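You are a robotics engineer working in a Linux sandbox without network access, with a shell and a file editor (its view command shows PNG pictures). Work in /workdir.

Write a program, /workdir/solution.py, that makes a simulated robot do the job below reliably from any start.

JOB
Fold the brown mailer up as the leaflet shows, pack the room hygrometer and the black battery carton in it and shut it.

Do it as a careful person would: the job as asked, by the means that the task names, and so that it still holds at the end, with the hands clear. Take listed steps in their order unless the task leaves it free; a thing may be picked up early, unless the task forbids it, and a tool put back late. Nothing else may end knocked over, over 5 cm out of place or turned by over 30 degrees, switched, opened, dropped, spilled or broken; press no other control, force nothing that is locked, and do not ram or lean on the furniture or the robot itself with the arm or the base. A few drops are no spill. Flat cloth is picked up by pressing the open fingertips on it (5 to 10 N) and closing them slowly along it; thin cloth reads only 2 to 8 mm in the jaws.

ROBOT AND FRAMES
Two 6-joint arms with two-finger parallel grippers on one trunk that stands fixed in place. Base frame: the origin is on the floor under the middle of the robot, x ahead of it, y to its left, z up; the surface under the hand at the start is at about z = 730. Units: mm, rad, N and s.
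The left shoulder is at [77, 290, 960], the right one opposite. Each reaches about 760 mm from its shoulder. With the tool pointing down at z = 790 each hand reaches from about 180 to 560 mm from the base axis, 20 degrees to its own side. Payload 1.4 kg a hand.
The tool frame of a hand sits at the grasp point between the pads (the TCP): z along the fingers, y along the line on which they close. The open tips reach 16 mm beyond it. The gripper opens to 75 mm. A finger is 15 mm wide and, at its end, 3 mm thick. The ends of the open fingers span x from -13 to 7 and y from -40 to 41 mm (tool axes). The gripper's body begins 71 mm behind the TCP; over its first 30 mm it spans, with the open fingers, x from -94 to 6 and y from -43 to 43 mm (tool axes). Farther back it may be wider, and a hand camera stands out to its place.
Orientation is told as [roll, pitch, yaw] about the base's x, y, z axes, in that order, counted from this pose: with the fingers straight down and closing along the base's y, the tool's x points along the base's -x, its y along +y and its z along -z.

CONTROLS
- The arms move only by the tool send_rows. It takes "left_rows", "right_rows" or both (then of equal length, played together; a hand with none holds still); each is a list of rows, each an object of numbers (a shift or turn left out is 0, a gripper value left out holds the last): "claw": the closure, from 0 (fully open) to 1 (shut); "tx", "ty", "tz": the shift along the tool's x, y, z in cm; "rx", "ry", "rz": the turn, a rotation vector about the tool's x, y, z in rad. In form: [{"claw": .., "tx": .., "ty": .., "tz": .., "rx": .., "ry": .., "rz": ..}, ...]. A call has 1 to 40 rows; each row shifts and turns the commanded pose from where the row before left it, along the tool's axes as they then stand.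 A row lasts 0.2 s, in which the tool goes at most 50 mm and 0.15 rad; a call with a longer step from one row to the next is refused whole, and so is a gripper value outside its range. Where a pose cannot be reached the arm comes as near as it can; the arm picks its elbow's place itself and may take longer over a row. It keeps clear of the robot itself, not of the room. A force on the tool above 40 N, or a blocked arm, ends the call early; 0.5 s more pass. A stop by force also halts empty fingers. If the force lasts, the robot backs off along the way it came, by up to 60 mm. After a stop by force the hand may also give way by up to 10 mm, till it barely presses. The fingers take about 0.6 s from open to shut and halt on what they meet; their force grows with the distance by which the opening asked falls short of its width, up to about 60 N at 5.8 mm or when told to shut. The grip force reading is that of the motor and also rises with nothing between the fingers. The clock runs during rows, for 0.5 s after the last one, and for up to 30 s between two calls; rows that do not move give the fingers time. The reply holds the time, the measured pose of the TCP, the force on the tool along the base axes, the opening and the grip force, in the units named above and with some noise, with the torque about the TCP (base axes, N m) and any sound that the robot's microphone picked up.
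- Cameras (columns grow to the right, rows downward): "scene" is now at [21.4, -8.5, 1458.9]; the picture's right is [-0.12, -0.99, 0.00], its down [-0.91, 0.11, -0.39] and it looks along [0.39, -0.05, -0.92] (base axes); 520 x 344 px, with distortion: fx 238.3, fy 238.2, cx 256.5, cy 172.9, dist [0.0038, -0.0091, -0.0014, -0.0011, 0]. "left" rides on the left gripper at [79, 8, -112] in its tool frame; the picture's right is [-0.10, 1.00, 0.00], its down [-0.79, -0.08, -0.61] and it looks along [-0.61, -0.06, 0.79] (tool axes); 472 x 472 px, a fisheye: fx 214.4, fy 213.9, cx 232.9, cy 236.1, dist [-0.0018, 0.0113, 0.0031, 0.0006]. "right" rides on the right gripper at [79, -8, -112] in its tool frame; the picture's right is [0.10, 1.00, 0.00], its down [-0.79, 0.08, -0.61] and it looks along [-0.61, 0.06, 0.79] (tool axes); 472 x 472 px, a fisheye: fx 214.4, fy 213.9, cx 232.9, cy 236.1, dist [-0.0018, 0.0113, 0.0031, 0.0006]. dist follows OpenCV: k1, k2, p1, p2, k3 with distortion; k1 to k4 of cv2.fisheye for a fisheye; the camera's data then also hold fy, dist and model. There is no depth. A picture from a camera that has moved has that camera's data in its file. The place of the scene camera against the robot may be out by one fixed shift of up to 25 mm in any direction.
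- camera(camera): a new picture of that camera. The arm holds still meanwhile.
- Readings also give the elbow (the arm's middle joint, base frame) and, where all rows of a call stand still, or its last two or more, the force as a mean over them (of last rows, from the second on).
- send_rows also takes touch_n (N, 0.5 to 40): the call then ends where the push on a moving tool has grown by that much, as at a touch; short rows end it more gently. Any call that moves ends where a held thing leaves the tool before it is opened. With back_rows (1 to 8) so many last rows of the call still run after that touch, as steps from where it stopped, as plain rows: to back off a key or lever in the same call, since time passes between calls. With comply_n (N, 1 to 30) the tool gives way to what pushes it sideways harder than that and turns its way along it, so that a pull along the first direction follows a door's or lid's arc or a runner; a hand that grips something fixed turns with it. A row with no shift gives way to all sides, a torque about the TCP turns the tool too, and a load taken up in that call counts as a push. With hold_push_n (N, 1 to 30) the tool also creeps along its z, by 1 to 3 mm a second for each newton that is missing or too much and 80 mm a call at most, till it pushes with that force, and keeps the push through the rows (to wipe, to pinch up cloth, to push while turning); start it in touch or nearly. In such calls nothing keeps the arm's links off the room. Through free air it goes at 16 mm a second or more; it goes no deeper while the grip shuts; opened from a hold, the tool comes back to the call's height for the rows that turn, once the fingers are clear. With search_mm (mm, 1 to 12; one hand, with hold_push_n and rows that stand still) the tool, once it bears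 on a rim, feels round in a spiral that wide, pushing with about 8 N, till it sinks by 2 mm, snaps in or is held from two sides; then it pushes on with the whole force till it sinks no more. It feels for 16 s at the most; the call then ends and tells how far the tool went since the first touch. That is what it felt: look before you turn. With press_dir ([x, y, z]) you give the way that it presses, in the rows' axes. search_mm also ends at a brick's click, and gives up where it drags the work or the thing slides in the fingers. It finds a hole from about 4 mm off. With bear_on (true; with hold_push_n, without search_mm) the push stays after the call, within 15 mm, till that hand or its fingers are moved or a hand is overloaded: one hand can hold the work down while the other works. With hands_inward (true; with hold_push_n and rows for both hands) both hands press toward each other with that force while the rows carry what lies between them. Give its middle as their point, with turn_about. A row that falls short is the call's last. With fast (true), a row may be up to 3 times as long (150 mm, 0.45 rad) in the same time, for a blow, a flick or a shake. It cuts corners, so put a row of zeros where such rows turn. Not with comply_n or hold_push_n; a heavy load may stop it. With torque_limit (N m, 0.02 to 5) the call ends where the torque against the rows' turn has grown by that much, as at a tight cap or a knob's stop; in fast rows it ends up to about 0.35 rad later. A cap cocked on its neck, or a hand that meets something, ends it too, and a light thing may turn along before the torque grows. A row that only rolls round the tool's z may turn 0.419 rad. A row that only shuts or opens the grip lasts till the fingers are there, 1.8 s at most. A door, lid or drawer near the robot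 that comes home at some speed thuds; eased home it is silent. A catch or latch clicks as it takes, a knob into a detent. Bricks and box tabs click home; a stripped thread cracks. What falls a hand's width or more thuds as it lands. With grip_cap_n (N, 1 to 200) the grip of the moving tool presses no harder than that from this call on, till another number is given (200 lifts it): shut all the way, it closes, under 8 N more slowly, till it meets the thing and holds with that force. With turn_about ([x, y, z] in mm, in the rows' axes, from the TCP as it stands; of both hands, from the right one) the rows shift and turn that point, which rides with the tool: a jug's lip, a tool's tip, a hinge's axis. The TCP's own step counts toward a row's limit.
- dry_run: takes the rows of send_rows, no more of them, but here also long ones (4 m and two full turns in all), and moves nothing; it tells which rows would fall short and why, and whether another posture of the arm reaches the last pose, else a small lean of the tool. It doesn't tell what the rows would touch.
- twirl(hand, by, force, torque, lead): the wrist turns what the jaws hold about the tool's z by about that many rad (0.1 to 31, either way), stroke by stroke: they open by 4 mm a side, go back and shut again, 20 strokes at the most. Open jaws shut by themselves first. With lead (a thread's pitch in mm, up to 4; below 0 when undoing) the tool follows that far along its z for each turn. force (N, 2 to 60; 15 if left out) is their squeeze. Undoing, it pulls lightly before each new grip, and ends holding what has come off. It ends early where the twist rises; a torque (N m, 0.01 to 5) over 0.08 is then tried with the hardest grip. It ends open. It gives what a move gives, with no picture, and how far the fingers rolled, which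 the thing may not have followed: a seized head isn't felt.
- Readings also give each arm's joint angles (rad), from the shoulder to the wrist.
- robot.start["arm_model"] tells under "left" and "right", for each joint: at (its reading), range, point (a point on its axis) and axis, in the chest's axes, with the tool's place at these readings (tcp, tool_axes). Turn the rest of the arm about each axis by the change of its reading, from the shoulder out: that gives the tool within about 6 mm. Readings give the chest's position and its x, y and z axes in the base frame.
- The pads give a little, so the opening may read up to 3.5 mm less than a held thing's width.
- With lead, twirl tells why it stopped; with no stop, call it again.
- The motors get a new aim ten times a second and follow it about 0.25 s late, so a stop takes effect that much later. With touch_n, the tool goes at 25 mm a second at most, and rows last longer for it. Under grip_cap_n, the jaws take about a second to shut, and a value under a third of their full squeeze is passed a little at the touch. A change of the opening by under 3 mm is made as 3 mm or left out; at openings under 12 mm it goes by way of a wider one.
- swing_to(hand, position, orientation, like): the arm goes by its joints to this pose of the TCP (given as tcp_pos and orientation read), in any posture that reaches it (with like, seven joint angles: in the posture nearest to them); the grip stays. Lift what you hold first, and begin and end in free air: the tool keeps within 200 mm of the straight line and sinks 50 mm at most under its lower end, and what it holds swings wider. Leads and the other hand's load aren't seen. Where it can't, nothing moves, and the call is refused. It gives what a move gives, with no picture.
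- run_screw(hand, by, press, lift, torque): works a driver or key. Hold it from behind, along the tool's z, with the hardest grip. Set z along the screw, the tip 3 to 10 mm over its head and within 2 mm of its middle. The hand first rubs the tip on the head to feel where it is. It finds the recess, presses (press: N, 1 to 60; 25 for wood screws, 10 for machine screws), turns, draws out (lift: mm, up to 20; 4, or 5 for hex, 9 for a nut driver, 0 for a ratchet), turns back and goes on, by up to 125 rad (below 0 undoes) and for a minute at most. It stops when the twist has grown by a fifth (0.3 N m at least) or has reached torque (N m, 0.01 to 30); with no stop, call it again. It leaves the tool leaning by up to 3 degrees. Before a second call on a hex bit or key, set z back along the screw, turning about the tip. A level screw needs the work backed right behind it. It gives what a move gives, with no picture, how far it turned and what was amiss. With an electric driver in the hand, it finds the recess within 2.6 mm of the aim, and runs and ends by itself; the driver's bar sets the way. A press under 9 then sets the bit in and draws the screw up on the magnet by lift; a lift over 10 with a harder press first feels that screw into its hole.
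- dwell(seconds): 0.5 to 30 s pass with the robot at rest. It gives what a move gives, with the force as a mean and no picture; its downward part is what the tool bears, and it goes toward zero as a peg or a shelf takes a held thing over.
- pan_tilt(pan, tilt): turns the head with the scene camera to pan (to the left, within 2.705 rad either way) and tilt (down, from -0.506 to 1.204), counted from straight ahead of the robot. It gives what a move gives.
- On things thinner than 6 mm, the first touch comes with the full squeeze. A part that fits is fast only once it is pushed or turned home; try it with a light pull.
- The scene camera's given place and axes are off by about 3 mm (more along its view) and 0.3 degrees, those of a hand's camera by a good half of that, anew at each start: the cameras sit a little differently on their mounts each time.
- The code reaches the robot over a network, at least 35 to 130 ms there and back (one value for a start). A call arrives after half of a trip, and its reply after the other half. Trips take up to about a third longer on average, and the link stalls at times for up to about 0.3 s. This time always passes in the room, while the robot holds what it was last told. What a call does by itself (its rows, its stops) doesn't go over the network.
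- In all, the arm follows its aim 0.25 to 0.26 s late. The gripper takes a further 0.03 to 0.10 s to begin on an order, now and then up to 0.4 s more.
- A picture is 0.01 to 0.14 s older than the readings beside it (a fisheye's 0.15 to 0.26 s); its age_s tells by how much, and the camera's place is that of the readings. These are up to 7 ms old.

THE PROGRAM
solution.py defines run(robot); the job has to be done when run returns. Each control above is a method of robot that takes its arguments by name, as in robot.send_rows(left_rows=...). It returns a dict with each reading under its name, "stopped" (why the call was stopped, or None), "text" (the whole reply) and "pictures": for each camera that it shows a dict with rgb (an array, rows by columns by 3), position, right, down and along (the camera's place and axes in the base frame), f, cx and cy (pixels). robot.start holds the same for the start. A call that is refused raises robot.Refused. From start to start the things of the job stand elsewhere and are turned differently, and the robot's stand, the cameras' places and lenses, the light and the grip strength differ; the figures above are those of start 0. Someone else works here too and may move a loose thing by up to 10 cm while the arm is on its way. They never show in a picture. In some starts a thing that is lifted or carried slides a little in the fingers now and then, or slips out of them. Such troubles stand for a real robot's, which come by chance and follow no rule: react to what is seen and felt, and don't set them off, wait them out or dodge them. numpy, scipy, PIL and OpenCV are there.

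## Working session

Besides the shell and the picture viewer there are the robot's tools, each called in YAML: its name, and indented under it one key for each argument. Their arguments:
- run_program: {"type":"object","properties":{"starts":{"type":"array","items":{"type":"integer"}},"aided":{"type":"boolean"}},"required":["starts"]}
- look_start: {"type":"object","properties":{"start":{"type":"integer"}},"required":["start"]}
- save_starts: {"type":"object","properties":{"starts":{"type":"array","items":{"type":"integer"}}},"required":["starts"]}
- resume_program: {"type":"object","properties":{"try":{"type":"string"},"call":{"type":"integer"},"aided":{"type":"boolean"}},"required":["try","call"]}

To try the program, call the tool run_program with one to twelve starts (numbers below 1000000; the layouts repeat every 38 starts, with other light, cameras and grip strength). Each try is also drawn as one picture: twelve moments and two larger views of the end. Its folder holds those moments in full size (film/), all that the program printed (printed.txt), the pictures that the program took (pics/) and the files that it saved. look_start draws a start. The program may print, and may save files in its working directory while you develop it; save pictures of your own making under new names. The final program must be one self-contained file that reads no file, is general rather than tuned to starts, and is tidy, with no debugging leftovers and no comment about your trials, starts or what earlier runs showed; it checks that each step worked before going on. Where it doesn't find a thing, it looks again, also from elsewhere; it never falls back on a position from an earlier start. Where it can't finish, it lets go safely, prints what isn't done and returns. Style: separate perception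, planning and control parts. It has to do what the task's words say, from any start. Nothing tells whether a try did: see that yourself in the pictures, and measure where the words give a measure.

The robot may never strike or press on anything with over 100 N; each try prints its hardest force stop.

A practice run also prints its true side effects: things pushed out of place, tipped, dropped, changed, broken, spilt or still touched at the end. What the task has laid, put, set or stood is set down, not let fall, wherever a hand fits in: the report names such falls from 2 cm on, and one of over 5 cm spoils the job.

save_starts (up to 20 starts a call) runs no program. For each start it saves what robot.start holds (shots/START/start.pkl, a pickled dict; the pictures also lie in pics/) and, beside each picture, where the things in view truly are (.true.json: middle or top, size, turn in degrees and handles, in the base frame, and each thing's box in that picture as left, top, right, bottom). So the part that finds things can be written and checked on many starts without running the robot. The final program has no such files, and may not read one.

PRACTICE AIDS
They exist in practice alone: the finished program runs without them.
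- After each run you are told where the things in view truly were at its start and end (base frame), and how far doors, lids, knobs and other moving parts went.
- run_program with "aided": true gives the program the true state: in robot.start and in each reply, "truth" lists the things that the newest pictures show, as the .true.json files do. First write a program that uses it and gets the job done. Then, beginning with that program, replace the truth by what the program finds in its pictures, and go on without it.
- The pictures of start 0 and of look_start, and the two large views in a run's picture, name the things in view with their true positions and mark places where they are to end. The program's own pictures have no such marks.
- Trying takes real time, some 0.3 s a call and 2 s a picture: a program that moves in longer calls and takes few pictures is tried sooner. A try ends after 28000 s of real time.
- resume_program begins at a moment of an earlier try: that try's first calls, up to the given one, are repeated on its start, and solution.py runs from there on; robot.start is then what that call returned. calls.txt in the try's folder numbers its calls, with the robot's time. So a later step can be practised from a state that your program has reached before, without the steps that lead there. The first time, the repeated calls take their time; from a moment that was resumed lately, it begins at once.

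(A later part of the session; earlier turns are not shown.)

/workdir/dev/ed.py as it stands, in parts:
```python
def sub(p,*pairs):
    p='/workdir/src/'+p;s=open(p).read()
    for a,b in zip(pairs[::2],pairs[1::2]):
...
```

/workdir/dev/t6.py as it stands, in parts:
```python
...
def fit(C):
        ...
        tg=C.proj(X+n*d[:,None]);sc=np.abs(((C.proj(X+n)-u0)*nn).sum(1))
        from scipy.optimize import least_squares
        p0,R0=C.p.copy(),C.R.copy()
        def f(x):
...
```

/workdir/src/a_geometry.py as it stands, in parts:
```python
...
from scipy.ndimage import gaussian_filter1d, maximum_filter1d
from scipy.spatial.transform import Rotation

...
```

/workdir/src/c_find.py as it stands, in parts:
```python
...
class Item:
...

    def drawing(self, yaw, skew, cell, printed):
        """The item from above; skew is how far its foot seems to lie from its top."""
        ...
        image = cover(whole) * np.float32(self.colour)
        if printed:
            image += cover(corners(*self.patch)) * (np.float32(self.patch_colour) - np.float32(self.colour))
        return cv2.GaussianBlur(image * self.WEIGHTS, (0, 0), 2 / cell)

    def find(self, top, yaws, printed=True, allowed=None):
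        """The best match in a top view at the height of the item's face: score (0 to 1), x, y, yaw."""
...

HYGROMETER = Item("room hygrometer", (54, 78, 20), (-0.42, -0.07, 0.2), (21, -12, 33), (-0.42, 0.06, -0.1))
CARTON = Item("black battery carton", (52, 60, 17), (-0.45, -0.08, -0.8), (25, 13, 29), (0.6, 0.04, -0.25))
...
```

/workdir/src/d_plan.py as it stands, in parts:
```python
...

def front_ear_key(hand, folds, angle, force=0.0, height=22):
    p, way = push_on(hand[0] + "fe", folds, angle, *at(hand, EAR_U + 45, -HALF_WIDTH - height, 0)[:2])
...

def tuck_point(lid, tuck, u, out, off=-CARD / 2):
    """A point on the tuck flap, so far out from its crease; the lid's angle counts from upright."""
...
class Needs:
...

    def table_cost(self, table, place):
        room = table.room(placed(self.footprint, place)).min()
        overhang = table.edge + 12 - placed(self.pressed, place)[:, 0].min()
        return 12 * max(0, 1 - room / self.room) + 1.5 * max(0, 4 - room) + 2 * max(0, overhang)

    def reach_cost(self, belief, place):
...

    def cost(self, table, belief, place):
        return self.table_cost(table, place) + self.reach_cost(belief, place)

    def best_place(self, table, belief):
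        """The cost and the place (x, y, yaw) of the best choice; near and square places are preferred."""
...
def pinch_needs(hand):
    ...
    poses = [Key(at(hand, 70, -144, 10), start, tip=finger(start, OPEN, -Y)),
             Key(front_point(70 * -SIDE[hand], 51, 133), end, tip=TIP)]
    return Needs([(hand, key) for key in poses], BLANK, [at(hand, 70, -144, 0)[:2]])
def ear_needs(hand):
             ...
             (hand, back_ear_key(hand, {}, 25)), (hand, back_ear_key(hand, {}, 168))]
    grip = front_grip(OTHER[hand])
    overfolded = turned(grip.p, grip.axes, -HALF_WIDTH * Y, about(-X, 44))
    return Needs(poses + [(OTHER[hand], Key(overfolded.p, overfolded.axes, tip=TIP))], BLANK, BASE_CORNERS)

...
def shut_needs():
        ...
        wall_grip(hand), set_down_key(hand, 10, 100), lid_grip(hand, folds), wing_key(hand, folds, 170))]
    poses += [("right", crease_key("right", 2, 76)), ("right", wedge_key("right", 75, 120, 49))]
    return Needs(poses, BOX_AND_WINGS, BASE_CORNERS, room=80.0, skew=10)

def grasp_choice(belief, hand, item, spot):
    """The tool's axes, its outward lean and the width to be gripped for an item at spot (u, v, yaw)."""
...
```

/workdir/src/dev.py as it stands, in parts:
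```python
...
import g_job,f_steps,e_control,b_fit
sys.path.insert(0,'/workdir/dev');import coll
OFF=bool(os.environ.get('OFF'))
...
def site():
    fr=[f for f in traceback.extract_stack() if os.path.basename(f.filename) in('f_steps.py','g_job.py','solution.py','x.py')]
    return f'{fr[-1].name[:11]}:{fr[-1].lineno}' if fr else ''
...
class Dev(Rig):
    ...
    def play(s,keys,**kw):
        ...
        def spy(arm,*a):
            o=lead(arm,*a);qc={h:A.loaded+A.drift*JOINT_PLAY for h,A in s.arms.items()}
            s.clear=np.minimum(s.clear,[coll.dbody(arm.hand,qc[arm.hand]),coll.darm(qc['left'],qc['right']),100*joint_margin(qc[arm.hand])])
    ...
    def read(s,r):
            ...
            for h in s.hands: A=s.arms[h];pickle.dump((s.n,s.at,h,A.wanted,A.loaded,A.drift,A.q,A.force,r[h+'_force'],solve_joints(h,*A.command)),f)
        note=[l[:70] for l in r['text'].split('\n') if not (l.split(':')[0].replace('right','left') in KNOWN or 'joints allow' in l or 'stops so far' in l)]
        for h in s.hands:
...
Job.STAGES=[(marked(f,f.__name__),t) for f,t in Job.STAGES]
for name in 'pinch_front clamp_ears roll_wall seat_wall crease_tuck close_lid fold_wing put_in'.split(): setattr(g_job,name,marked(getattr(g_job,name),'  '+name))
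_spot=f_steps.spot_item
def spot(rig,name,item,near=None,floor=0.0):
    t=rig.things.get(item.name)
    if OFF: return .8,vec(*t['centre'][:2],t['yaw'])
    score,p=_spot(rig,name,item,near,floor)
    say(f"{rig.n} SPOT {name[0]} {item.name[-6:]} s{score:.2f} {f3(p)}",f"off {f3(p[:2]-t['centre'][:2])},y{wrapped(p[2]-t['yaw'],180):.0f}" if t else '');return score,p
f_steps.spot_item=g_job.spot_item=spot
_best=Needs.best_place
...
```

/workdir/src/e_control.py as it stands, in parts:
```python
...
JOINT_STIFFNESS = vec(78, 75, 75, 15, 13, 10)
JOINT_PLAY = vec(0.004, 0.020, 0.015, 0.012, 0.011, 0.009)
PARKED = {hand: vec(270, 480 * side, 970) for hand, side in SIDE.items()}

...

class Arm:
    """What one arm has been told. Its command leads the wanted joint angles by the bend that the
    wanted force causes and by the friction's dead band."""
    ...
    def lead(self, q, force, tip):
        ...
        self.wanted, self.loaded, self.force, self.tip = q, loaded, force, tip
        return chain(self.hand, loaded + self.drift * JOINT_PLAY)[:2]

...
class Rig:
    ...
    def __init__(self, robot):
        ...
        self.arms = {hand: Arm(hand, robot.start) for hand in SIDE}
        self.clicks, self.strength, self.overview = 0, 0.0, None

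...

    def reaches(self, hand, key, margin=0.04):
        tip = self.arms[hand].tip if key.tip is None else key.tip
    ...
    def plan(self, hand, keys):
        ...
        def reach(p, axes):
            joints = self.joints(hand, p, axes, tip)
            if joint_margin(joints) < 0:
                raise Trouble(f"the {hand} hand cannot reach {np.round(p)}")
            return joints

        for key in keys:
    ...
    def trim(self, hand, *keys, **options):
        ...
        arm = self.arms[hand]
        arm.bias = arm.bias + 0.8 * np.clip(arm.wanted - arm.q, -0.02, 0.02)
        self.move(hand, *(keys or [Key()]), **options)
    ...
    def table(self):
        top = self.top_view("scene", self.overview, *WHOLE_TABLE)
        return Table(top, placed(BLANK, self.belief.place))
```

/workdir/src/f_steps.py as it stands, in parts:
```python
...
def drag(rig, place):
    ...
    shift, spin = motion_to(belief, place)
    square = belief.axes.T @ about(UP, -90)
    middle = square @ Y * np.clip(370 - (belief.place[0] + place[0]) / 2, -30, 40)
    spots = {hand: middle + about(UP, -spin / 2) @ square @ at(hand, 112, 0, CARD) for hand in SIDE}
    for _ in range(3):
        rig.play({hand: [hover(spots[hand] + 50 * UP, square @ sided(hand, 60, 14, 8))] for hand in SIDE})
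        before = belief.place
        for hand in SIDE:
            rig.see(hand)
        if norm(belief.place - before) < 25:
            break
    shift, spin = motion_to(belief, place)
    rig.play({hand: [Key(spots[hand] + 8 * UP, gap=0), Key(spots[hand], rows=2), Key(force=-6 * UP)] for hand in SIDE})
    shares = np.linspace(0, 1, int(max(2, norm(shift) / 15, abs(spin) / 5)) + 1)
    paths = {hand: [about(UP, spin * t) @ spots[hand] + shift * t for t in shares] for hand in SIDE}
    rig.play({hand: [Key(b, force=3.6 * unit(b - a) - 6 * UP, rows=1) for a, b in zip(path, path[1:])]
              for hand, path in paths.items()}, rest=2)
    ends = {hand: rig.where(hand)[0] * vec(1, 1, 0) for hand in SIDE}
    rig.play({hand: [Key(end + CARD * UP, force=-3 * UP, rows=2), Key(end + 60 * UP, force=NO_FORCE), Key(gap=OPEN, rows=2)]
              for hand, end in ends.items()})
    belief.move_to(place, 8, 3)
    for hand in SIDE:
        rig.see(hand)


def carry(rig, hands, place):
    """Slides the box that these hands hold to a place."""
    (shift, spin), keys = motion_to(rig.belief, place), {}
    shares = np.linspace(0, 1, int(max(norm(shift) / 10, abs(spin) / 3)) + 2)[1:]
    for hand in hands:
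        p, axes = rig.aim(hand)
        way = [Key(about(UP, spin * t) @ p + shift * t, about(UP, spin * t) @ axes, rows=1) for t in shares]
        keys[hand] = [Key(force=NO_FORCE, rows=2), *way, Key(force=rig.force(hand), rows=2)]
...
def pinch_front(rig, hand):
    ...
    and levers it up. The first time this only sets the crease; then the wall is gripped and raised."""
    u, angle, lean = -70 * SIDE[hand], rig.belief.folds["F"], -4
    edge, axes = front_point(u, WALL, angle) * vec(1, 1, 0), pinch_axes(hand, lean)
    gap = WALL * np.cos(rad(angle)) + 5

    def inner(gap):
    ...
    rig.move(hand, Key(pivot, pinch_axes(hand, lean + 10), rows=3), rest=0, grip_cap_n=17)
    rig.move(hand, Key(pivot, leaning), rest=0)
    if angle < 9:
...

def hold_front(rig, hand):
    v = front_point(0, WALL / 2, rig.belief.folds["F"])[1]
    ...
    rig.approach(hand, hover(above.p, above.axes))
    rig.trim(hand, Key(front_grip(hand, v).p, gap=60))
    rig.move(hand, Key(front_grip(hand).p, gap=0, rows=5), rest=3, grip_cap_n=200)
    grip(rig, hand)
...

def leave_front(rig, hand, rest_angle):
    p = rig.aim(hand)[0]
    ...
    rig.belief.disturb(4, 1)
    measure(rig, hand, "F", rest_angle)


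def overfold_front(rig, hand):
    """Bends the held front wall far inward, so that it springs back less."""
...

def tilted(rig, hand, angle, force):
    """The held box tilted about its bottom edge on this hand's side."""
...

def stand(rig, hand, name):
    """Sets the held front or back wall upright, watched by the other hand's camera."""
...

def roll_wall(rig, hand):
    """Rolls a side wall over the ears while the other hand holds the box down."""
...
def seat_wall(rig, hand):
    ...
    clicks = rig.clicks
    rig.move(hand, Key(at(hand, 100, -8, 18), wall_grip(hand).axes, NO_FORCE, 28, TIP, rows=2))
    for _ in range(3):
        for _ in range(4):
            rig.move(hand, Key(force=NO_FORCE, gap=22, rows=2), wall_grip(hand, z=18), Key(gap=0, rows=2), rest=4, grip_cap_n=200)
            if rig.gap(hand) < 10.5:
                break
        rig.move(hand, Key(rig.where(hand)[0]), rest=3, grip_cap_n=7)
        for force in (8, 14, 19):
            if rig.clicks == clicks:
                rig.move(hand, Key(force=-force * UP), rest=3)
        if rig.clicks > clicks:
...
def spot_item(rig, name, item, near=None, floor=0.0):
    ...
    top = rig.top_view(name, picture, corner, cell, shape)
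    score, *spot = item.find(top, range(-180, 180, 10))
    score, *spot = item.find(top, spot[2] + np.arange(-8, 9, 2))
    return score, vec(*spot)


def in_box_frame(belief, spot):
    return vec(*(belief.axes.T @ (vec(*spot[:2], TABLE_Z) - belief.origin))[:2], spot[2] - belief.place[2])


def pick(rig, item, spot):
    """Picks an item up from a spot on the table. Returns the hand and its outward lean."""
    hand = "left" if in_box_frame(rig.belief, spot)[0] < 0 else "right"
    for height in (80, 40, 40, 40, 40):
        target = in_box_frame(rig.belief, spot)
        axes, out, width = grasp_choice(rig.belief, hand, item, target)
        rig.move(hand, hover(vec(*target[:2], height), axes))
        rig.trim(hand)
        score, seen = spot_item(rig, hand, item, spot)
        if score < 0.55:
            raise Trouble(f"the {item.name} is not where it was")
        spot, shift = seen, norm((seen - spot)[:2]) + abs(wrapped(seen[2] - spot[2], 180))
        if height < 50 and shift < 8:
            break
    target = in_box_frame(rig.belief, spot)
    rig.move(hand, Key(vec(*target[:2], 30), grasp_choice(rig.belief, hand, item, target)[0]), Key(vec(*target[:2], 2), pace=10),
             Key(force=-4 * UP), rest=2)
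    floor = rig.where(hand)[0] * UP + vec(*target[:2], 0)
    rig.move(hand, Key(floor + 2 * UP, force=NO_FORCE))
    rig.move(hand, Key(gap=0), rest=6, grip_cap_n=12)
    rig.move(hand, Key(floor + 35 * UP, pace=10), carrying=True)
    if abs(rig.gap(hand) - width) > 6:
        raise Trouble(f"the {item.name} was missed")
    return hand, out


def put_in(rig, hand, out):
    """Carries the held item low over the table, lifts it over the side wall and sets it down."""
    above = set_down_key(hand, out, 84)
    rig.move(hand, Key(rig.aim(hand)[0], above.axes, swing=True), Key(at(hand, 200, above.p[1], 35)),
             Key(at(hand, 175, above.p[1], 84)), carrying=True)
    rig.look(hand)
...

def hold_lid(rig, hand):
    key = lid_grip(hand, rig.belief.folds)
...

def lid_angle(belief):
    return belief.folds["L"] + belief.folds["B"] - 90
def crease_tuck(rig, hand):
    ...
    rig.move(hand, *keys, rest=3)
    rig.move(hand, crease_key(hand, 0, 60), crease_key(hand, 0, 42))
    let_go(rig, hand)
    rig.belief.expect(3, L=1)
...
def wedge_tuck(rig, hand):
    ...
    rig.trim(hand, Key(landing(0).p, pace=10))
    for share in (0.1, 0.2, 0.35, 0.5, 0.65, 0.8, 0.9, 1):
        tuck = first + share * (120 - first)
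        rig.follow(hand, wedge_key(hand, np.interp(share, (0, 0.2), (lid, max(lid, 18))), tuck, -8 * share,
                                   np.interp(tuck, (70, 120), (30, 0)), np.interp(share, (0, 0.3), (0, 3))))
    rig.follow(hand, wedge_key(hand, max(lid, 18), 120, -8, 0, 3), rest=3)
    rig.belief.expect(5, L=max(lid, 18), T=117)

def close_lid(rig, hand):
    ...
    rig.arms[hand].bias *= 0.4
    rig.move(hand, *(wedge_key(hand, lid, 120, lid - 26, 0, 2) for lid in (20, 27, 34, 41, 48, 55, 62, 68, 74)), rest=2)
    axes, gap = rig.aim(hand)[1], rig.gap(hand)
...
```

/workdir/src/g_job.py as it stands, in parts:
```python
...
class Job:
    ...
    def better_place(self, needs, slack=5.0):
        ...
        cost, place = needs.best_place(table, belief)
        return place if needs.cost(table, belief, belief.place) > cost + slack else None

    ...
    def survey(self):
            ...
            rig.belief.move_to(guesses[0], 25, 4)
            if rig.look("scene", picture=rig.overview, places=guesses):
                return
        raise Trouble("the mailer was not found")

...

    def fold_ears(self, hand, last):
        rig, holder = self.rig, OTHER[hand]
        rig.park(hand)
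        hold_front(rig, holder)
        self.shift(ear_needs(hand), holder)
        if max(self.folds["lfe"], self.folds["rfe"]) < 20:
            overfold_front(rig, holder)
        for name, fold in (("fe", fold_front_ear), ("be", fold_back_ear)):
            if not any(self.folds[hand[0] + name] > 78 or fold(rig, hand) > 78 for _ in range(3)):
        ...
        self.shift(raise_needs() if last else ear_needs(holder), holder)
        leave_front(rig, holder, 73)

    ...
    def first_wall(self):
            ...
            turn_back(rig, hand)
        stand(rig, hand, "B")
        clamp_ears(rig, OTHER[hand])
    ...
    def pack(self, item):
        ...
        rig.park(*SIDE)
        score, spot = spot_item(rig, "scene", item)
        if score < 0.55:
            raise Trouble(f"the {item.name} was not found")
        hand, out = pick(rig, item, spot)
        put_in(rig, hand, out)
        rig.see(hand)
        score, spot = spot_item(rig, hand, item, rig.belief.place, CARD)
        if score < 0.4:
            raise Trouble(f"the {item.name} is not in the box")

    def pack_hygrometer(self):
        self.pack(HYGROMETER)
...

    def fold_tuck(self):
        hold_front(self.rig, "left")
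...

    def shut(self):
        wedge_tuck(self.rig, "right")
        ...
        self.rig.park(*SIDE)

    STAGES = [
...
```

```bash
cd /workdir && python3 - <<'E'
import sys,re; sys.path.insert(0,'/workdir/dev'); from ed import sub
def cut(p,a,b,new):
    p='/workdir/src/'+p;s=open(p).read();i=s.index(a);j=s.index(b,i) if b else len(s);open(p,'w').write(s[:i]+new+s[j:])
open('/workdir/dev/ed.py','a').write('''
def cut(p,a,b,new):
    p='/workdir/src/'+p;s=open(p).read();assert s.count(a)==1,a;i=s.index(a);j=s.index(b,i) if b else len(s);open(p,'w').write(s[:i]+new+s[j:])
''')
sub('a_geometry.py','from scipy.spatial','from scipy.optimize import least_squares\nfrom scipy.spatial')
# items
sub('c_find.py','def drawing(self, yaw, skew, cell, printed):','def drawing(self, yaw, skew, cell):',
'''        if printed:
            image += cover''','''        image += cover''')
cut('c_find.py','    def find(self, top','HYGROMETER =','''    def shows_print(self, top, spot):
        """Whether the patch's hue differs from the rest of the face as it should."""
        def hue(along):
            points = np.array([(a, b) for a in range(-16, 17, 4) for b in along]) @ flat_turn(spot[2]).T + spot[:2]
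            return np.median(sample(np.float32(top.layers[..., :2]), top.cells(points)[None, :, ::-1])[0], axis=0)

        _, low, high = self.patch
        wanted = (vec(*self.patch_colour) - self.colour)[:2]
        return (hue(range(low + 3, high - 2, 3)) - hue(range(3 - self.size[1] // 2, low - 2, 3))) @ wanted > 0.2 * wanted @ wanted

    def find(self, top, yaws):
        """The best match (x, y, yaw) in a top view at the height of the item's face, or None."""
        middle = top.place(*(vec(*top.layers.shape[:2]) / 2))
        skew = (top.eye[:2] - middle) * self.size[2] / top.eye[2]
        image = np.clip(top.layers, (-0.5, -0.2, -1), (0.7, 0.2, 0.4)).astype(np.float32) * self.WEIGHTS
        size = len(self.drawing(0, skew, top.cell))
        window = cv2.getStructuringElement(cv2.MORPH_ELLIPSE, (size, size)).astype(np.float32)
        window /= window.sum()
        variance = (cv2.filter2D(image**2, -1, window) - cv2.filter2D(image, -1, window) ** 2).sum(2)
        matches = []
        for yaw in yaws:
            drawing = self.drawing(yaw, skew, top.cell)
            drawing -= (drawing * window[..., None]).sum((0, 1))
            kernel = drawing * window[..., None] / np.sqrt((drawing**2 * window[..., None]).sum())
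            match = sum(cv2.filter2D(image[..., k], -1, kernel[..., k]) for k in range(3)) / np.sqrt(variance + 0.004)
            matches.append((match.max(), *top.place(*np.unravel_index(match.argmax(), match.shape)), yaw))
        spots = [vec(*spot) for score, *spot in sorted(matches, reverse=True) if score > 0.45]
        return next((spot for spot in spots if self.shows_print(top, spot)), None)


''')
# control
sub('e_control.py','JOINT_PLAY = vec(0.004, 0.020, 0.015, 0.012, 0.011, 0.009)\n','',
'''class Arm:
    """What one''','''def joint_play(points):
    """The dead band of each joint; the shoulder's grows with the lever of the arm's weight."""
    return vec(0.003, 0.003 + norm((points[4] - points[1])[:2]) / 22000, 0.012, 0.011, 0.010, 0.010)


class Arm:
    """What one''','self.drift * JOINT_PLAY','self.drift * joint_play(points)',
'self.clicks, self.strength, self.overview = 0, 0.0, None','self.clicks, self.strength, self.overview, self.first_place = 0, 0.0, None, None',
'placed(BLANK, self.belief.place))','placed(BLANK, self.first_place))',
'''            joints = self.joints(hand, p, axes, tip)
            if joint_margin(joints) < 0:
                raise Trouble(f"the {hand} hand cannot reach {np.round(p)}")
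            return joints
''','''            joints = self.joints(hand, p, axes, tip)
            return joints if joint_margin(joints) > 0.03 else self.joints_near(hand, p, axes, tip, q if joints is None else joints)
''','''    def reaches(self''','''    def joints_near(self, hand, p, axes, tip, q):
        """Joint angles within the limits that bring the tip to p, with the tool a little tilted."""
        def miss(q):
            there, turned_axes = self.in_box(hand, q, tip)
            return np.r_[there - p, 30 * rotvec_of(axes.T @ turned_axes)]

        low, high = JOINT_LOW + 0.03, JOINT_HIGH - 0.03
        best = least_squares(miss, np.clip(q, low, high), bounds=(low, high), max_nfev=25)
        if norm(best.fun[:3]) > 4 or norm(best.fun[3:]) > 30 * rad(20):
            raise Trouble(f"the {hand} hand cannot reach far enough")
        return best.x

    def reaches(self''','arm.bias + 0.8 * np.clip(arm.wanted - arm.q, -0.02, 0.02)','arm.bias + 0.7 * np.clip(arm.wanted - arm.q, -0.02, 0.02)')
sub('dev.py','A.drift*JOINT_PLAY','A.drift*joint_play(chain(h,A.wanted)[2])','note=[l[:70]','note=[l[:400 if "reach" in l else 60]')
cut('dev.py','def spot(rig','f_steps.spot_item=','''def spot(rig,name,item,near=None,floor=0.0):
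    t=rig.things.get(item.name)
    if OFF: return vec(*t['centre'][:2],t['yaw']) if not floor else vec(*(rig.belief.origin+rig.belief.axes@at(name,40,-7,0))[:2],rig.belief.place[2]+90)
    p=_spot(rig,name,item,near,floor)
    say(f"{rig.n} SPOT {name[0]} {item.name[-6:]}",*(['none'] if p is None else [f3(p),f"off {f3(p[:2]-t['centre'][:2])},y{wrapped(p[2]-t['yaw'],180):.0f}" if t else '']));return p
''')
sub('dev.py',"'pinch_front clamp_ears","'pinch_front flatten_front wedge_tuck clamp_ears")
# plan
sub('d_plan.py','''def front_ear_key(''','''def front_press_key(hand, angle, lean, gap, force=0.0):
    """The outer fingertip on the front wall, which is folded by this angle."""
    axes = about(-X, lean) @ front_grip(hand).axes
    return Key(front_point(-72 * SIDE[hand], 38, angle, -CARD / 2), axes, -force * UP, gap, finger(axes, gap, -Y, 1), rows=3)


def front_ear_key(''','''def tuck_point(''','''def wing_grip(hand, folds):
    p = on_panel(hand[0] + "w", folds, *at(hand, WING_U + 24, 178, 0)[:2])
    return Key(p, sided(hand, 0, 0, 64), tip=TIP)


def tuck_point(''','''    poses += [("right", crease_key("right", 2, 76)), ("right", wedge_key("right", 75, 120, 49))]''',
'''    poses += [("left", wing_grip("left", {"B": 90, "lw": 90})), ("right", crease_key("right", 2, 76)),
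              ("right", wedge_key("right", 75, 120, 49))]''',
'''             Key(front_point(70 * -SIDE[hand], 51, 133), end, tip=TIP)]''','''             Key(front_point(70 * -SIDE[hand], 51, 133), end, tip=TIP), front_grip(hand, -76, 60)]''',
'''    grip = front_grip(OTHER[hand])
    overfolded = turned(grip.p, grip.axes, -HALF_WIDTH * Y, about(-X, 44))
    return Needs(poses + [(OTHER[hand], Key(overfolded.p, overfolded.axes, tip=TIP))], BLANK, BASE_CORNERS)''',
'''    return Needs(poses + [(OTHER[hand], front_press_key(OTHER[hand], 134, 44, 3))], BLANK, BASE_CORNERS)''',
'''    def table_cost(self, table, place):
        room = table.room(placed(self.footprint, place)).min()
        overhang = table.edge + 12 - placed(self.pressed, place)[:, 0].min()
        return 12 * max(0, 1 - room / self.room) + 1.5 * max(0, 4 - room) + 2 * max(0, overhang)
''','''    def table_cost(self, table, place, least_room=-np.inf):
        room = max(table.room(placed(self.footprint, place)).min(), least_room)
        overhang = table.edge + 12 - placed(self.pressed, place)[:, 0].min()
        return 12 * max(0, 1 - room / self.room) + 1.5 * max(0, 4 - room) + 2 * max(0, overhang)
''','''    def cost(self, table, belief, place):
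        return self.table_cost(table, place) + self.reach_cost(belief, place)
''','''    def cost_here(self, table, belief):
        """What lies here already fits here, however tightly."""
        return self.table_cost(table, belief.place, self.room - 12) + self.reach_cost(belief, belief.place) \\
            if self.footprint is BLANK else self.table_cost(table, belief.place) + self.reach_cost(belief, belief.place)
''')
cut('d_plan.py','    def cost_here','    def best_place','''    def cost_here(self, table, belief):
        """The flat blank fits where it lies already, however tightly."""
        least_room = 12 if self.footprint is BLANK else -np.inf
        return self.table_cost(table, belief.place, least_room) + self.reach_cost(belief, belief.place)

''')
cut('d_plan.py','def grasp_choice',None,'''def grasp_axes(hand, yaw, out):
    return about(UP, yaw + 90 * SIDE[hand]) @ sided(hand, 90, out)


def grasp_choice(belief, hand, item, spot):
    """For an item at spot (u, v, yaw): the tool's turn against it, its outward lean and the width gripped."""
    choices = []
    for spin in (0, 90, 180, 270):
        width = item.size[spin % 180 // 90]
        for out in (10, 0, 20, 30) if width < OPEN - 12 else ():
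            axes = grasp_axes(hand, spot[2] + spin, out)
            keys = [Key(vec(*spot[:2], z), axes, tip=TIP) for z in (0, 70)]
            least = min(ease(belief, belief.place, hand, key) for key in keys)
            centres, radii = hand_balls(hand, keys[0].p - axes @ TIP, axes)
            room = (norm(centres[:, None, :2] - BOX_AND_WINGS[-2:], axis=2) - radii[:, None]).min()
            choices.append((min(least, 40) + min(room, 25) - 0.4 * abs(out - 10) - 0.8 * width, spin, out, width))
    return max(choices)[1:]


def lies_inside(item, spot):
    """Whether an item at spot (u, v, yaw) lies in the box, clear of where the wings and the tuck flap go."""
    corners = placed(np.array([(a, b) for a in (-0.5, 0.5) for b in (-0.5, 0.5)]) * item.size[:2], spot)
    return bool((np.abs(corners - vec(0, 6)) < vec(92, 64)).all())
''')
# steps
cut('f_steps.py','    square = belief.axes.T','def carry','''    square = belief.axes.T @ about(UP, -90)
    middle = square @ Y * np.clip(370 - (belief.place[0] + place[0]) / 2, -30, 40)
    spots = {hand: middle + about(UP, -spin / 2) @ square @ at(hand, 112, 0, CARD) for hand in SIDE}
    if belief.folds["F"] > 4:
        spots = {hand: np.maximum(spot, vec(-np.inf, -35, 0)) for hand, spot in spots.items()}
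    for _ in range(3):
        rig.play({hand: [hover(spots[hand] + 70 * UP, square @ sided(hand, 60, 14, 8))] for hand in SIDE})
        before = belief.place
        for hand in SIDE:
            rig.see(hand)
        if norm(belief.place - before) < 25:
            break
    shift, spin = motion_to(belief, place)
    rig.play({hand: [Key(spots[hand] + 8 * UP, gap=0), Key(spots[hand], rows=2), Key(force=-5 * UP)] for hand in SIDE})
    shares = np.linspace(0, 1, int(max(2, norm(shift) / 15, abs(spin) / 5)) + 1)
    paths = {hand: [about(UP, spin * t) @ rig.where(hand)[0] + shift * t for t in shares] for hand in SIDE}
    rig.play({hand: [Key(b, force=3.6 * unit(b - a) - 5 * UP, rows=1) for a, b in zip(path, path[1:])]
              for hand, path in paths.items()}, rest=2)
    for _ in range(3):
        lags = {hand: (paths[hand][-1] - rig.where(hand)[0]) * vec(1, 1, 0) for hand in SIDE}
        if max(map(norm, lags.values())) > 4:
            rig.play({hand: [Key(rig.aim(hand)[0] + lag, pace=8)] for hand, lag in lags.items()}, rest=2)
    ends = {hand: rig.where(hand)[0] * vec(1, 1, 0) for hand in SIDE}
    rig.play({hand: [Key(end + CARD * UP, force=-3 * UP, rows=2), Key(end + 70 * UP, force=NO_FORCE), Key(gap=OPEN, rows=2)]
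              for hand, end in ends.items()})
    belief.move_to(place, 10, 5)
    for hand in SIDE:
        rig.see(hand)


''')
sub('f_steps.py','''    rig.move(hand, Key(pivot, leaning), rest=0)''','''    rig.move(hand, Key(pivot, leaning, -18 * UP), rest=0)''',
'''    u, angle, lean = -70 * SIDE[hand], rig.belief.folds["F"], -4
    edge, axes = front_point(u, WALL, angle) * vec(1, 1, 0), pinch_axes(hand, lean)
    gap = WALL * np.cos(rad(angle)) + 5
''','''    u, angle, lean = -70 * SIDE[hand], rig.belief.folds["F"], -4
    edge, axes = front_point(u, WALL, angle) * vec(1, 1, 0), pinch_axes(hand, lean)
    gap = WALL * np.cos(rad(angle)) + 5
''','''def hold_front(rig, hand):''','''def hold_front(rig, hand, height=28):''',
'Key(front_grip(hand, v).p, gap=60)','Key(front_grip(hand, v, height).p, gap=60)','Key(front_grip(hand).p, gap=0, rows=5)','Key(front_grip(hand, z=height).p, gap=0, rows=5)',
'def leave_front(rig, hand, rest_angle):','def leave_front(rig, hand):','measure(rig, hand, "F", rest_angle)','measure(rig, hand, "F", 88, 75)')
cut('f_steps.py','def overfold_front','def tilted','''def flatten_front(rig, hand):
    """Bends the front wall far inward, then presses it flat with one fingertip. It springs back to upright."""
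    hold_front(rig, hand, 39)
    angles = [angle for angle in range(94, 141, 4) if rig.reaches(hand, front_press_key(hand, angle, angle - 90, CARD))]
    rig.move(hand, *(turned(*rig.aim(hand), -HALF_WIDTH * Y, about(-X, angle - 90)) for angle in angles), rest=2)
    bent = max(angles, default=90)
    rig.move(hand, *(front_press_key(hand, bent + t * (172 - bent), (bent - 90) * (1 - t) ** 2 - 4 * t, 8 + 40 * t**0.7, min(11, 7 + 16 * t))
                     for t in (0, 0.15, 0.3, 0.5, 0.75, 1)), Key(force=-16 * UP), rest=3)
    rig.move(hand, *(front_press_key(hand, angle, 0, 50, force) for angle, force in ((165, 5), (140, 2), (110, 0), (70, 0))),
             Key(front_grip(hand, z=100).p, gap=OPEN, tip=TIP))
    rig.belief.disturb(12, 4)
    return measure(rig, hand, "F", 89, 75, 60)


''')
cut('f_steps.py','def stand(','def roll_wall','''def stand_back(rig, hand):
    """Sets the held back wall upright, watched by the other hand's camera."""
    for _ in range(3):
        rig.see(OTHER[hand])
        by = UPRIGHT - rig.belief.folds["B"]
        if abs(by) < 1:
            return
        rig.move(hand, turned(*rig.aim(hand), HALF_WIDTH * Y, about(X, by)), rest=2)
        rig.belief.expect(2, B=UPRIGHT)


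def clamp_ears(rig, hand):
    """Takes both ears of one side in one grip, so that the other hand can let the back wall go."""
    p, axes = at(hand, 105, 5, 17), sided(hand, 0, 0, 22)
    rig.approach(hand, hover(p - 95 * axes[:, 2], axes))
    rig.trim(hand, Key(p, gap=40), Key(gap=0, rows=5), rest=4, grip_cap_n=200)
    grip(rig, hand, thickest=7)
    rig.move(hand, Key(force=-8 * UP))
    let_go(rig, OTHER[hand])
    if measure(rig, OTHER[hand], "B", UPRIGHT, 70, 40) < 83:
        raise Trouble("the back wall slipped")


''')
cut('f_steps.py','    rig.move(hand, Key(at(hand, 100, -8, 18)','        for force in (8, 14, 19)','''    rig.move(hand, Key(at(hand, 100, -8, 18), wall_grip(hand).axes, NO_FORCE, 28, TIP, rows=2))
    for _ in range(3):
        for _ in range(4):
            rig.move(hand, Key(force=NO_FORCE), Key(gap=22, rows=2), wall_grip(hand, z=18), Key(gap=0, rows=2), rest=4, grip_cap_n=200)
            if rig.gap(hand) < 10.5:
                break
        rig.move(hand, Key(rig.where(hand)[0]), rest=3, grip_cap_n=7)
        if rig.squeeze(hand) > 20:
            rig.move(hand, Key(gap=14, rows=2), Key(gap=0), rest=5, grip_cap_n=9)
''')
cut('f_steps.py','    score, *spot = item.find(top, range','def hold_lid','''    spot = item.find(top, range(-180, 180, 10))
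    return spot if spot is None else item.find(top, spot[2] + np.arange(-8, 9, 2))


def in_box_frame(belief, spot):
    return vec(*(belief.axes.T @ (vec(*spot[:2], TABLE_Z) - belief.origin))[:2], spot[2] - belief.place[2])


def pick(rig, item, spot):
    """Picks an item up from a spot on the table. Returns the hand and its outward lean."""
    target = in_box_frame(rig.belief, spot)
    hand = "left" if target[0] < 0 else "right"
    spin, out, width = grasp_choice(rig.belief, hand, item, target)

    def above(height):
        return hover(vec(*target[:2], height), grasp_axes(hand, target[2] + spin, out))

    for height in (90, 40, 40, 40):
        rig.move(hand, above(height))
        rig.trim(hand)
        seen = spot_item(rig, hand, item, spot)
        if seen is None or norm((seen - spot)[:2]) > 30 or abs(wrapped(seen[2] - spot[2])) > 30:
            raise Trouble(f"the {item.name} is not where it was")
        spot, target = seen, in_box_frame(rig.belief, seen)
        if height < 50 and norm((rig.where(hand)[0] - target)[:2]) < 7:
            break
    rig.move(hand, above(30), Key(above(2).p, pace=10), Key(force=-4 * UP), rest=2)
    floor = vec(*target[:2], rig.where(hand)[0][2])
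    if floor[2] > 12:
        raise Trouble(f"a finger came down on the {item.name}")
    rig.move(hand, Key(floor + 2 * UP, force=NO_FORCE))
    rig.move(hand, Key(gap=0), rest=6, grip_cap_n=12)
    rig.move(hand, Key(floor + 35 * UP, pace=10), carrying=True)
    if abs(rig.gap(hand) - width) > 6:
        raise Trouble(f"the {item.name} was missed")
    return hand, out


def put_in(rig, hand, out):
    """Carries the held item low over the table, lifts it over the side wall and sets it down."""
    above, p = set_down_key(hand, out, 84), rig.aim(hand)[0]
    p = p + rig.belief.axes.T @ X * max(0, 320 - (rig.belief.origin + rig.belief.axes @ p)[0])
    rig.move(hand, Key(p), Key(p, above.axes, swing=True), Key(at(hand, 200, above.p[1], 35)),
             Key(at(hand, 175, above.p[1], 84)), carrying=True)
    rig.look(hand)
    rig.trim(hand, above, set_down_key(hand, out, 20), Key(set_down_key(hand, out, 4).p, pace=8), Key(force=-4 * UP),
             rest=2, carrying=True)
    rig.move(hand, Key(rig.where(hand)[0], force=NO_FORCE), Key(gap=rig.gap(hand) + 12, rows=3), rest=2)
    rig.move(hand, set_down_key(hand, out, 90), Key(gap=OPEN), grip_cap_n=200)


''')
sub('f_steps.py','''def lid_angle(''','''def hold_wing(rig, hand):
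    key = wing_grip(hand, rig.belief.folds)
    rig.approach(hand, hover(key.p - 55 * key.axes[:, 2] + 15 * UP, key.axes))
    rig.trim(hand, Key(wing_grip(hand, rig.belief.folds).p, gap=40), Key(gap=0, rows=4), rest=2, grip_cap_n=200)
    grip(rig, hand)
    rig.move(hand, Key(force=-8 * UP))


def lid_angle(''','''    rig.move(hand, crease_key(hand, 0, 60), crease_key(hand, 0, 42))
''','''    rig.move(hand, *keys[:5:-1])
''','''    for share in (0.1, 0.2, 0.35, 0.5, 0.65, 0.8, 0.9, 1):
        tuck = first + share * (120 - first)
        rig.follow(hand, wedge_key(hand, np.interp(share, (0, 0.2), (lid, max(lid, 18))), tuck, -8 * share,''','''    for share in (0.1, 0.2, 0.35, 0.5, 0.65, 0.8, 0.9, 1):
        tuck = first + share * (120 - first)
        rig.follow(hand, wedge_key(hand, lid + 5 * min(1, 4 * share), tuck, -12 * share,''',
'''wedge_key(hand, max(lid, 18), 120, -8, 0, 3), rest=3)
    rig.belief.expect(5, L=max(lid, 18), T=117)''','''wedge_key(hand, lid + 5, 120, -12, 0, 3), rest=3)
    rig.belief.expect(5, L=lid + 5, T=117)''','for lid in (20, 27, 34,','for lid in (13, 20, 27, 34,')
# job
sub('g_job.py','needs.cost(table, belief, belief.place)','needs.cost_here(table, belief)',
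'''places=guesses):
                return''','''places=guesses):
                rig.first_place = rig.belief.place
                return''',
'''        hold_front(rig, holder)
        self.shift(ear_needs(hand), holder)
        if max(self.folds["lfe"], self.folds["rfe"]) < 20:
            overfold_front(rig, holder)
''','''        hold_front(rig, holder)
        self.shift(ear_needs(hand), holder)
''','leave_front(rig, holder, 73)','leave_front(rig, holder)','stand(rig, hand, "B")','stand_back(rig, hand)',
'''    def fold_ears(self''','''    def set_front(self):
        rig, hand = self.rig, self.first_hand
        if self.better_place(ear_needs(OTHER[hand])) is not None:
            hold_front(rig, hand)
            self.shift(ear_needs(OTHER[hand]), hand)
            leave_front(rig, hand)
        if not any(flatten_front(rig, hand) > 83 for _ in range(3)):
            raise Trouble("the front wall does not stay upright")

    def fold_ears(self''','''        (first_ears,''','''        (set_front, "setting the front wall upright"),
        (first_ears,''','''        (fold_tuck, "folding the tuck flap"),\n''','')
cut('g_job.py','        score, spot = spot_item(rig, "scene"','    def pack_hyg','''        spot = spot_item(rig, "scene", item)
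        if spot is None:
            raise Trouble(f"the {item.name} was not found")
        hand, out = pick(rig, item, spot)
        put_in(rig, hand, out)
        rig.see(hand)
        spot = spot_item(rig, hand, item, rig.belief.place, CARD)
        if spot is None or not lies_inside(item, in_box_frame(rig.belief, spot)):
            raise Trouble(f"the {item.name} does not lie in the box")

''')
cut('g_job.py','    def fold_tuck','    STAGES =','''    def shut(self):
        rig = self.rig
        hold_wing(rig, "left")
        crease_tuck(rig, "right")
        wedge_tuck(rig, "right")
        let_go(rig, "left")
        rig.park("left")
        if close_lid(rig, "right") < 85:
            raise Trouble("the lid does not stay shut")
        rig.park(*SIDE)

''')
sub('f_steps.py','measure(rig, hand, "F", 88, 75)','measure(rig, hand, "F", 88, 75, 62)')
E
sed -i 's/glob.glob(f.\/workdir\/runs\/\*_start\*\/pic003s.pkl.)/glob.glob("\/workdir\/runs\/*_start*\/pic003s.pkl")/' dev/off.py
V=1 PC=8 CL=8 python3 dev/off.py 33 2>&1 | grep -v 'better_pl\|==   ' | cut -c1-150 | awk '/set_front/,0' | head -50
```

```text
== set_front 360,100,-90
== first_ears 360,100,-90
== second_ears 360,100,-90
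== first_wall 350,80,-90
let_go:24 clear 7,82,73 101,-7,88
reach_under:171 PANEL 4 fin lfe -260,-8,55
== second_wall 350,80,-90
== pack_hygrometer 350,80,-90
== pack_carton 350,80,-90
== fold_wings 350,80,-90
== shut 350,80,-90
hold_wing:397 clear 4,165,18 -96,-7,151
hold_wing:397 PANEL -1 fin lw -96,-7,151
wedge_tuck:437 PANEL 6 body T 0,18,182
wedge_tuck:437 PANEL 2 body T 0,20,177
wedge_tuck:437 PANEL 0 body T 0,22,172
wedge_tuck:439 PANEL 0 body T 0,22,172
let_go:24 clear -12,37,13 -96,-21,142
shut:150 clear 3,48,17 -400,-80,240
shut:150 PANEL 0 fin lw -400,-80,240
END 201 lt=0 lo=0 li=0 rfe=-0 lbe=0 ro=0 F=0 rt=0 lfe=-0 ri=0 rbe=0 lw=0
```

```bash
cd /workdir; wc -l src/*.py dev/*.py; cat src/g_job.py; cat dev/full.py
```

```text
   169 src/a_geometry.py
   397 src/b_fit.py
   144 src/c_find.py
   299 src/d_plan.py
   167 src/dev.py
   257 src/e_control.py
   456 src/f_steps.py
   177 src/g_job.py
    34 dev/cam.py
    11 dev/coll.py
     9 dev/ed.py
    27 dev/feas.py
    38 dev/fitc.py
    10 dev/fitk.py
     5 dev/full.py
    33 dev/h0.py
    80 dev/h1.py
   122 dev/h2.py
   138 dev/h3.py
    56 dev/kin.py
    23 dev/kin0.py
    17 dev/mont.py
    22 dev/off.py
     8 dev/reach.py
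    31 dev/st3.py
    69 dev/steps.py
    26 dev/t1.py
    10 dev/t10.py
    18 dev/t11.py
    16 dev/t12.py
    17 dev/t13.py
    21 dev/t14.py
     8 dev/t1g.py
    50 dev/t2.py
    15 dev/t20.py
    11 dev/t21.py
    28 dev/t22.py
    14 dev/t23.py
     3 dev/t24.py
     9 dev/t25.py
     9 dev/t26.py
    14 dev/t3.py
     9 dev/t4.py
    15 dev/t5.py
    45 dev/t6.py
    21 dev/t7.py
    15 dev/t8.py
     9 dev/t9.py
    15 dev/top.py
   141 dev/vis.py
  3338 total
from f_steps import *

# ============================================================================================
# The job: its stages, their checks and the way back from trouble
# ============================================================================================


class Job:
    def __init__(self, rig):
        self.rig, self.done = rig, []
        self.first_hand, self.wall_hand = "left", None

    @property
    def folds(self):
        return self.rig.belief.folds

    def better_place(self, needs, slack=5.0):
        """Where the box should go for the next step; None if it lies well enough."""
        table, belief = self.rig.table(), self.rig.belief
        cost, place = needs.best_place(table, belief)
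        return place if needs.cost_here(table, belief) > cost + slack else None

    def shift(self, needs, *holders):
        for _ in range(3):
            place = self.better_place(needs)
            if place is None:
                return
            if len(holders) == 1:
                self.rig.park(OTHER[holders[0]])
            carry(self.rig, holders, place)

    def survey(self):
        rig = self.rig
        rig.park(*SIDE)
        for tilt in (1.1, 0.95, 1.2):
            rig.robot.pan_tilt(pan=0, tilt=tilt)
            rig.overview = rig.picture("scene")
            guesses = blank_guesses(rig.top_view("scene", rig.overview, *WHOLE_TABLE))
            rig.belief.move_to(guesses[0], 25, 4)
            if rig.look("scene", picture=rig.overview, places=guesses):
                rig.first_place = rig.belief.place
                return
        raise Trouble("the mailer was not found")

    def raise_front(self):
        rig = self.rig
        costs = {hand: pinch_needs(hand).best_place(rig.table(), rig.belief)[0] for hand in SIDE}
        hand = self.first_hand = min(costs, key=costs.get)
        for _ in range(6):
            for _ in range(5):
                place = self.better_place(pinch_needs(hand))
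                if place is None:
                    break
                drag(rig, stroke_toward(rig.table(), rig.belief.place, place))
            rig.park(OTHER[hand])
            if pinch_front(rig, hand) > 42:
                return
        raise Trouble("the front wall does not stay up")

    def set_front(self):
        rig, hand = self.rig, self.first_hand
        if self.better_place(ear_needs(OTHER[hand])) is not None:
            hold_front(rig, hand)
            self.shift(ear_needs(OTHER[hand]), hand)
            leave_front(rig, hand)
        if not any(flatten_front(rig, hand) > 83 for _ in range(3)):
            raise Trouble("the front wall does not stay upright")

    def fold_ears(self, hand, last):
        rig, holder = self.rig, OTHER[hand]
        rig.park(hand)
        hold_front(rig, holder)
        self.shift(ear_needs(hand), holder)
        for name, fold in (("fe", fold_front_ear), ("be", fold_back_ear)):
            if not any(self.folds[hand[0] + name] > 78 or fold(rig, hand) > 78 for _ in range(3)):
                raise Trouble("an ear does not stay folded")
        self.shift(raise_needs() if last else ear_needs(holder), holder)
        leave_front(rig, holder)

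    def first_ears(self):
        self.fold_ears(OTHER[self.first_hand], False)

    def second_ears(self):
        self.fold_ears(self.first_hand, True)

    def first_wall(self):
        rig, hand = self.rig, OTHER[self.first_hand]
        rig.park(OTHER[hand])
        hold_back_ear(rig, hand)
        turn_back(rig, hand)
        while self.folds["B"] < 85:
            hand = OTHER[hand]
            hold_back_ear(rig, hand)
            self.shift(roll_needs(), hand, OTHER[hand])
            let_go(rig, OTHER[hand])
            turn_back(rig, hand)
        stand_back(rig, hand)
        clamp_ears(rig, OTHER[hand])
        roll_wall(rig, hand)
        seat_wall(rig, hand)
        self.wall_hand = hand
        leave_wall(rig, hand)
        let_go(rig, OTHER[hand], 100)

    def second_wall(self):
        rig, hand = self.rig, OTHER[self.wall_hand]
        hold_wall(rig, self.wall_hand)
        self.shift(roll_needs(), self.wall_hand)
        roll_wall(rig, hand)
        seat_wall(rig, hand)
        leave_wall(rig, hand)
        self.shift(shut_needs(), self.wall_hand)
        leave_wall(rig, self.wall_hand)

    def pack(self, item):
        rig = self.rig
        rig.park(*SIDE)
        spot = spot_item(rig, "scene", item)
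        if spot is None:
            raise Trouble(f"the {item.name} was not found")
        hand, out = pick(rig, item, spot)
        put_in(rig, hand, out)
        rig.see(hand)
        spot = spot_item(rig, hand, item, rig.belief.place, CARD)
        if spot is None or not lies_inside(item, in_box_frame(rig.belief, spot)):
            raise Trouble(f"the {item.name} does not lie in the box")

    def pack_hygrometer(self):
        self.pack(HYGROMETER)

    def pack_carton(self):
        self.pack(CARTON)

    def fold_wings(self):
        rig = self.rig
        rig.park(*SIDE)
        for hand in ("right", "left"):
            hold_lid(rig, OTHER[hand])
            if not any(self.folds[hand[0] + "w"] > 80 or fold_wing(rig, hand) > 80 for _ in range(3)):
                raise Trouble("a wing does not stay folded")
            let_go(rig, OTHER[hand], 80)
            rig.park("left")

    def shut(self):
        rig = self.rig
        hold_wing(rig, "left")
        crease_tuck(rig, "right")
        wedge_tuck(rig, "right")
        let_go(rig, "left")
        rig.park("left")
        if close_lid(rig, "right") < 85:
            raise Trouble("the lid does not stay shut")
        rig.park(*SIDE)

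    STAGES = [
        (survey, "finding the mailer"),
        (raise_front, "raising the front wall"),
        (set_front, "setting the front wall upright"),
        (first_ears, "folding the ears of one side"),
        (second_ears, "folding the ears of the other side"),
        (first_wall, "rolling one side wall"),
        (second_wall, "rolling the other side wall"),
        (pack_hygrometer, "packing the hygrometer"),
        (pack_carton, "packing the battery carton"),
        (fold_wings, "folding the lid's wings"),
        (shut, "shutting the lid"),
    ]

    def run(self):
        for stage, title in self.STAGES:
            if title not in self.done:
                stage(self)
                self.done.append(title)


def run(robot):
    Job(Rig(robot)).run()
import sys; sys.path.insert(0,'/workdir/src')
from dev import *
@guard
def run(robot):
    new(robot).run()
```

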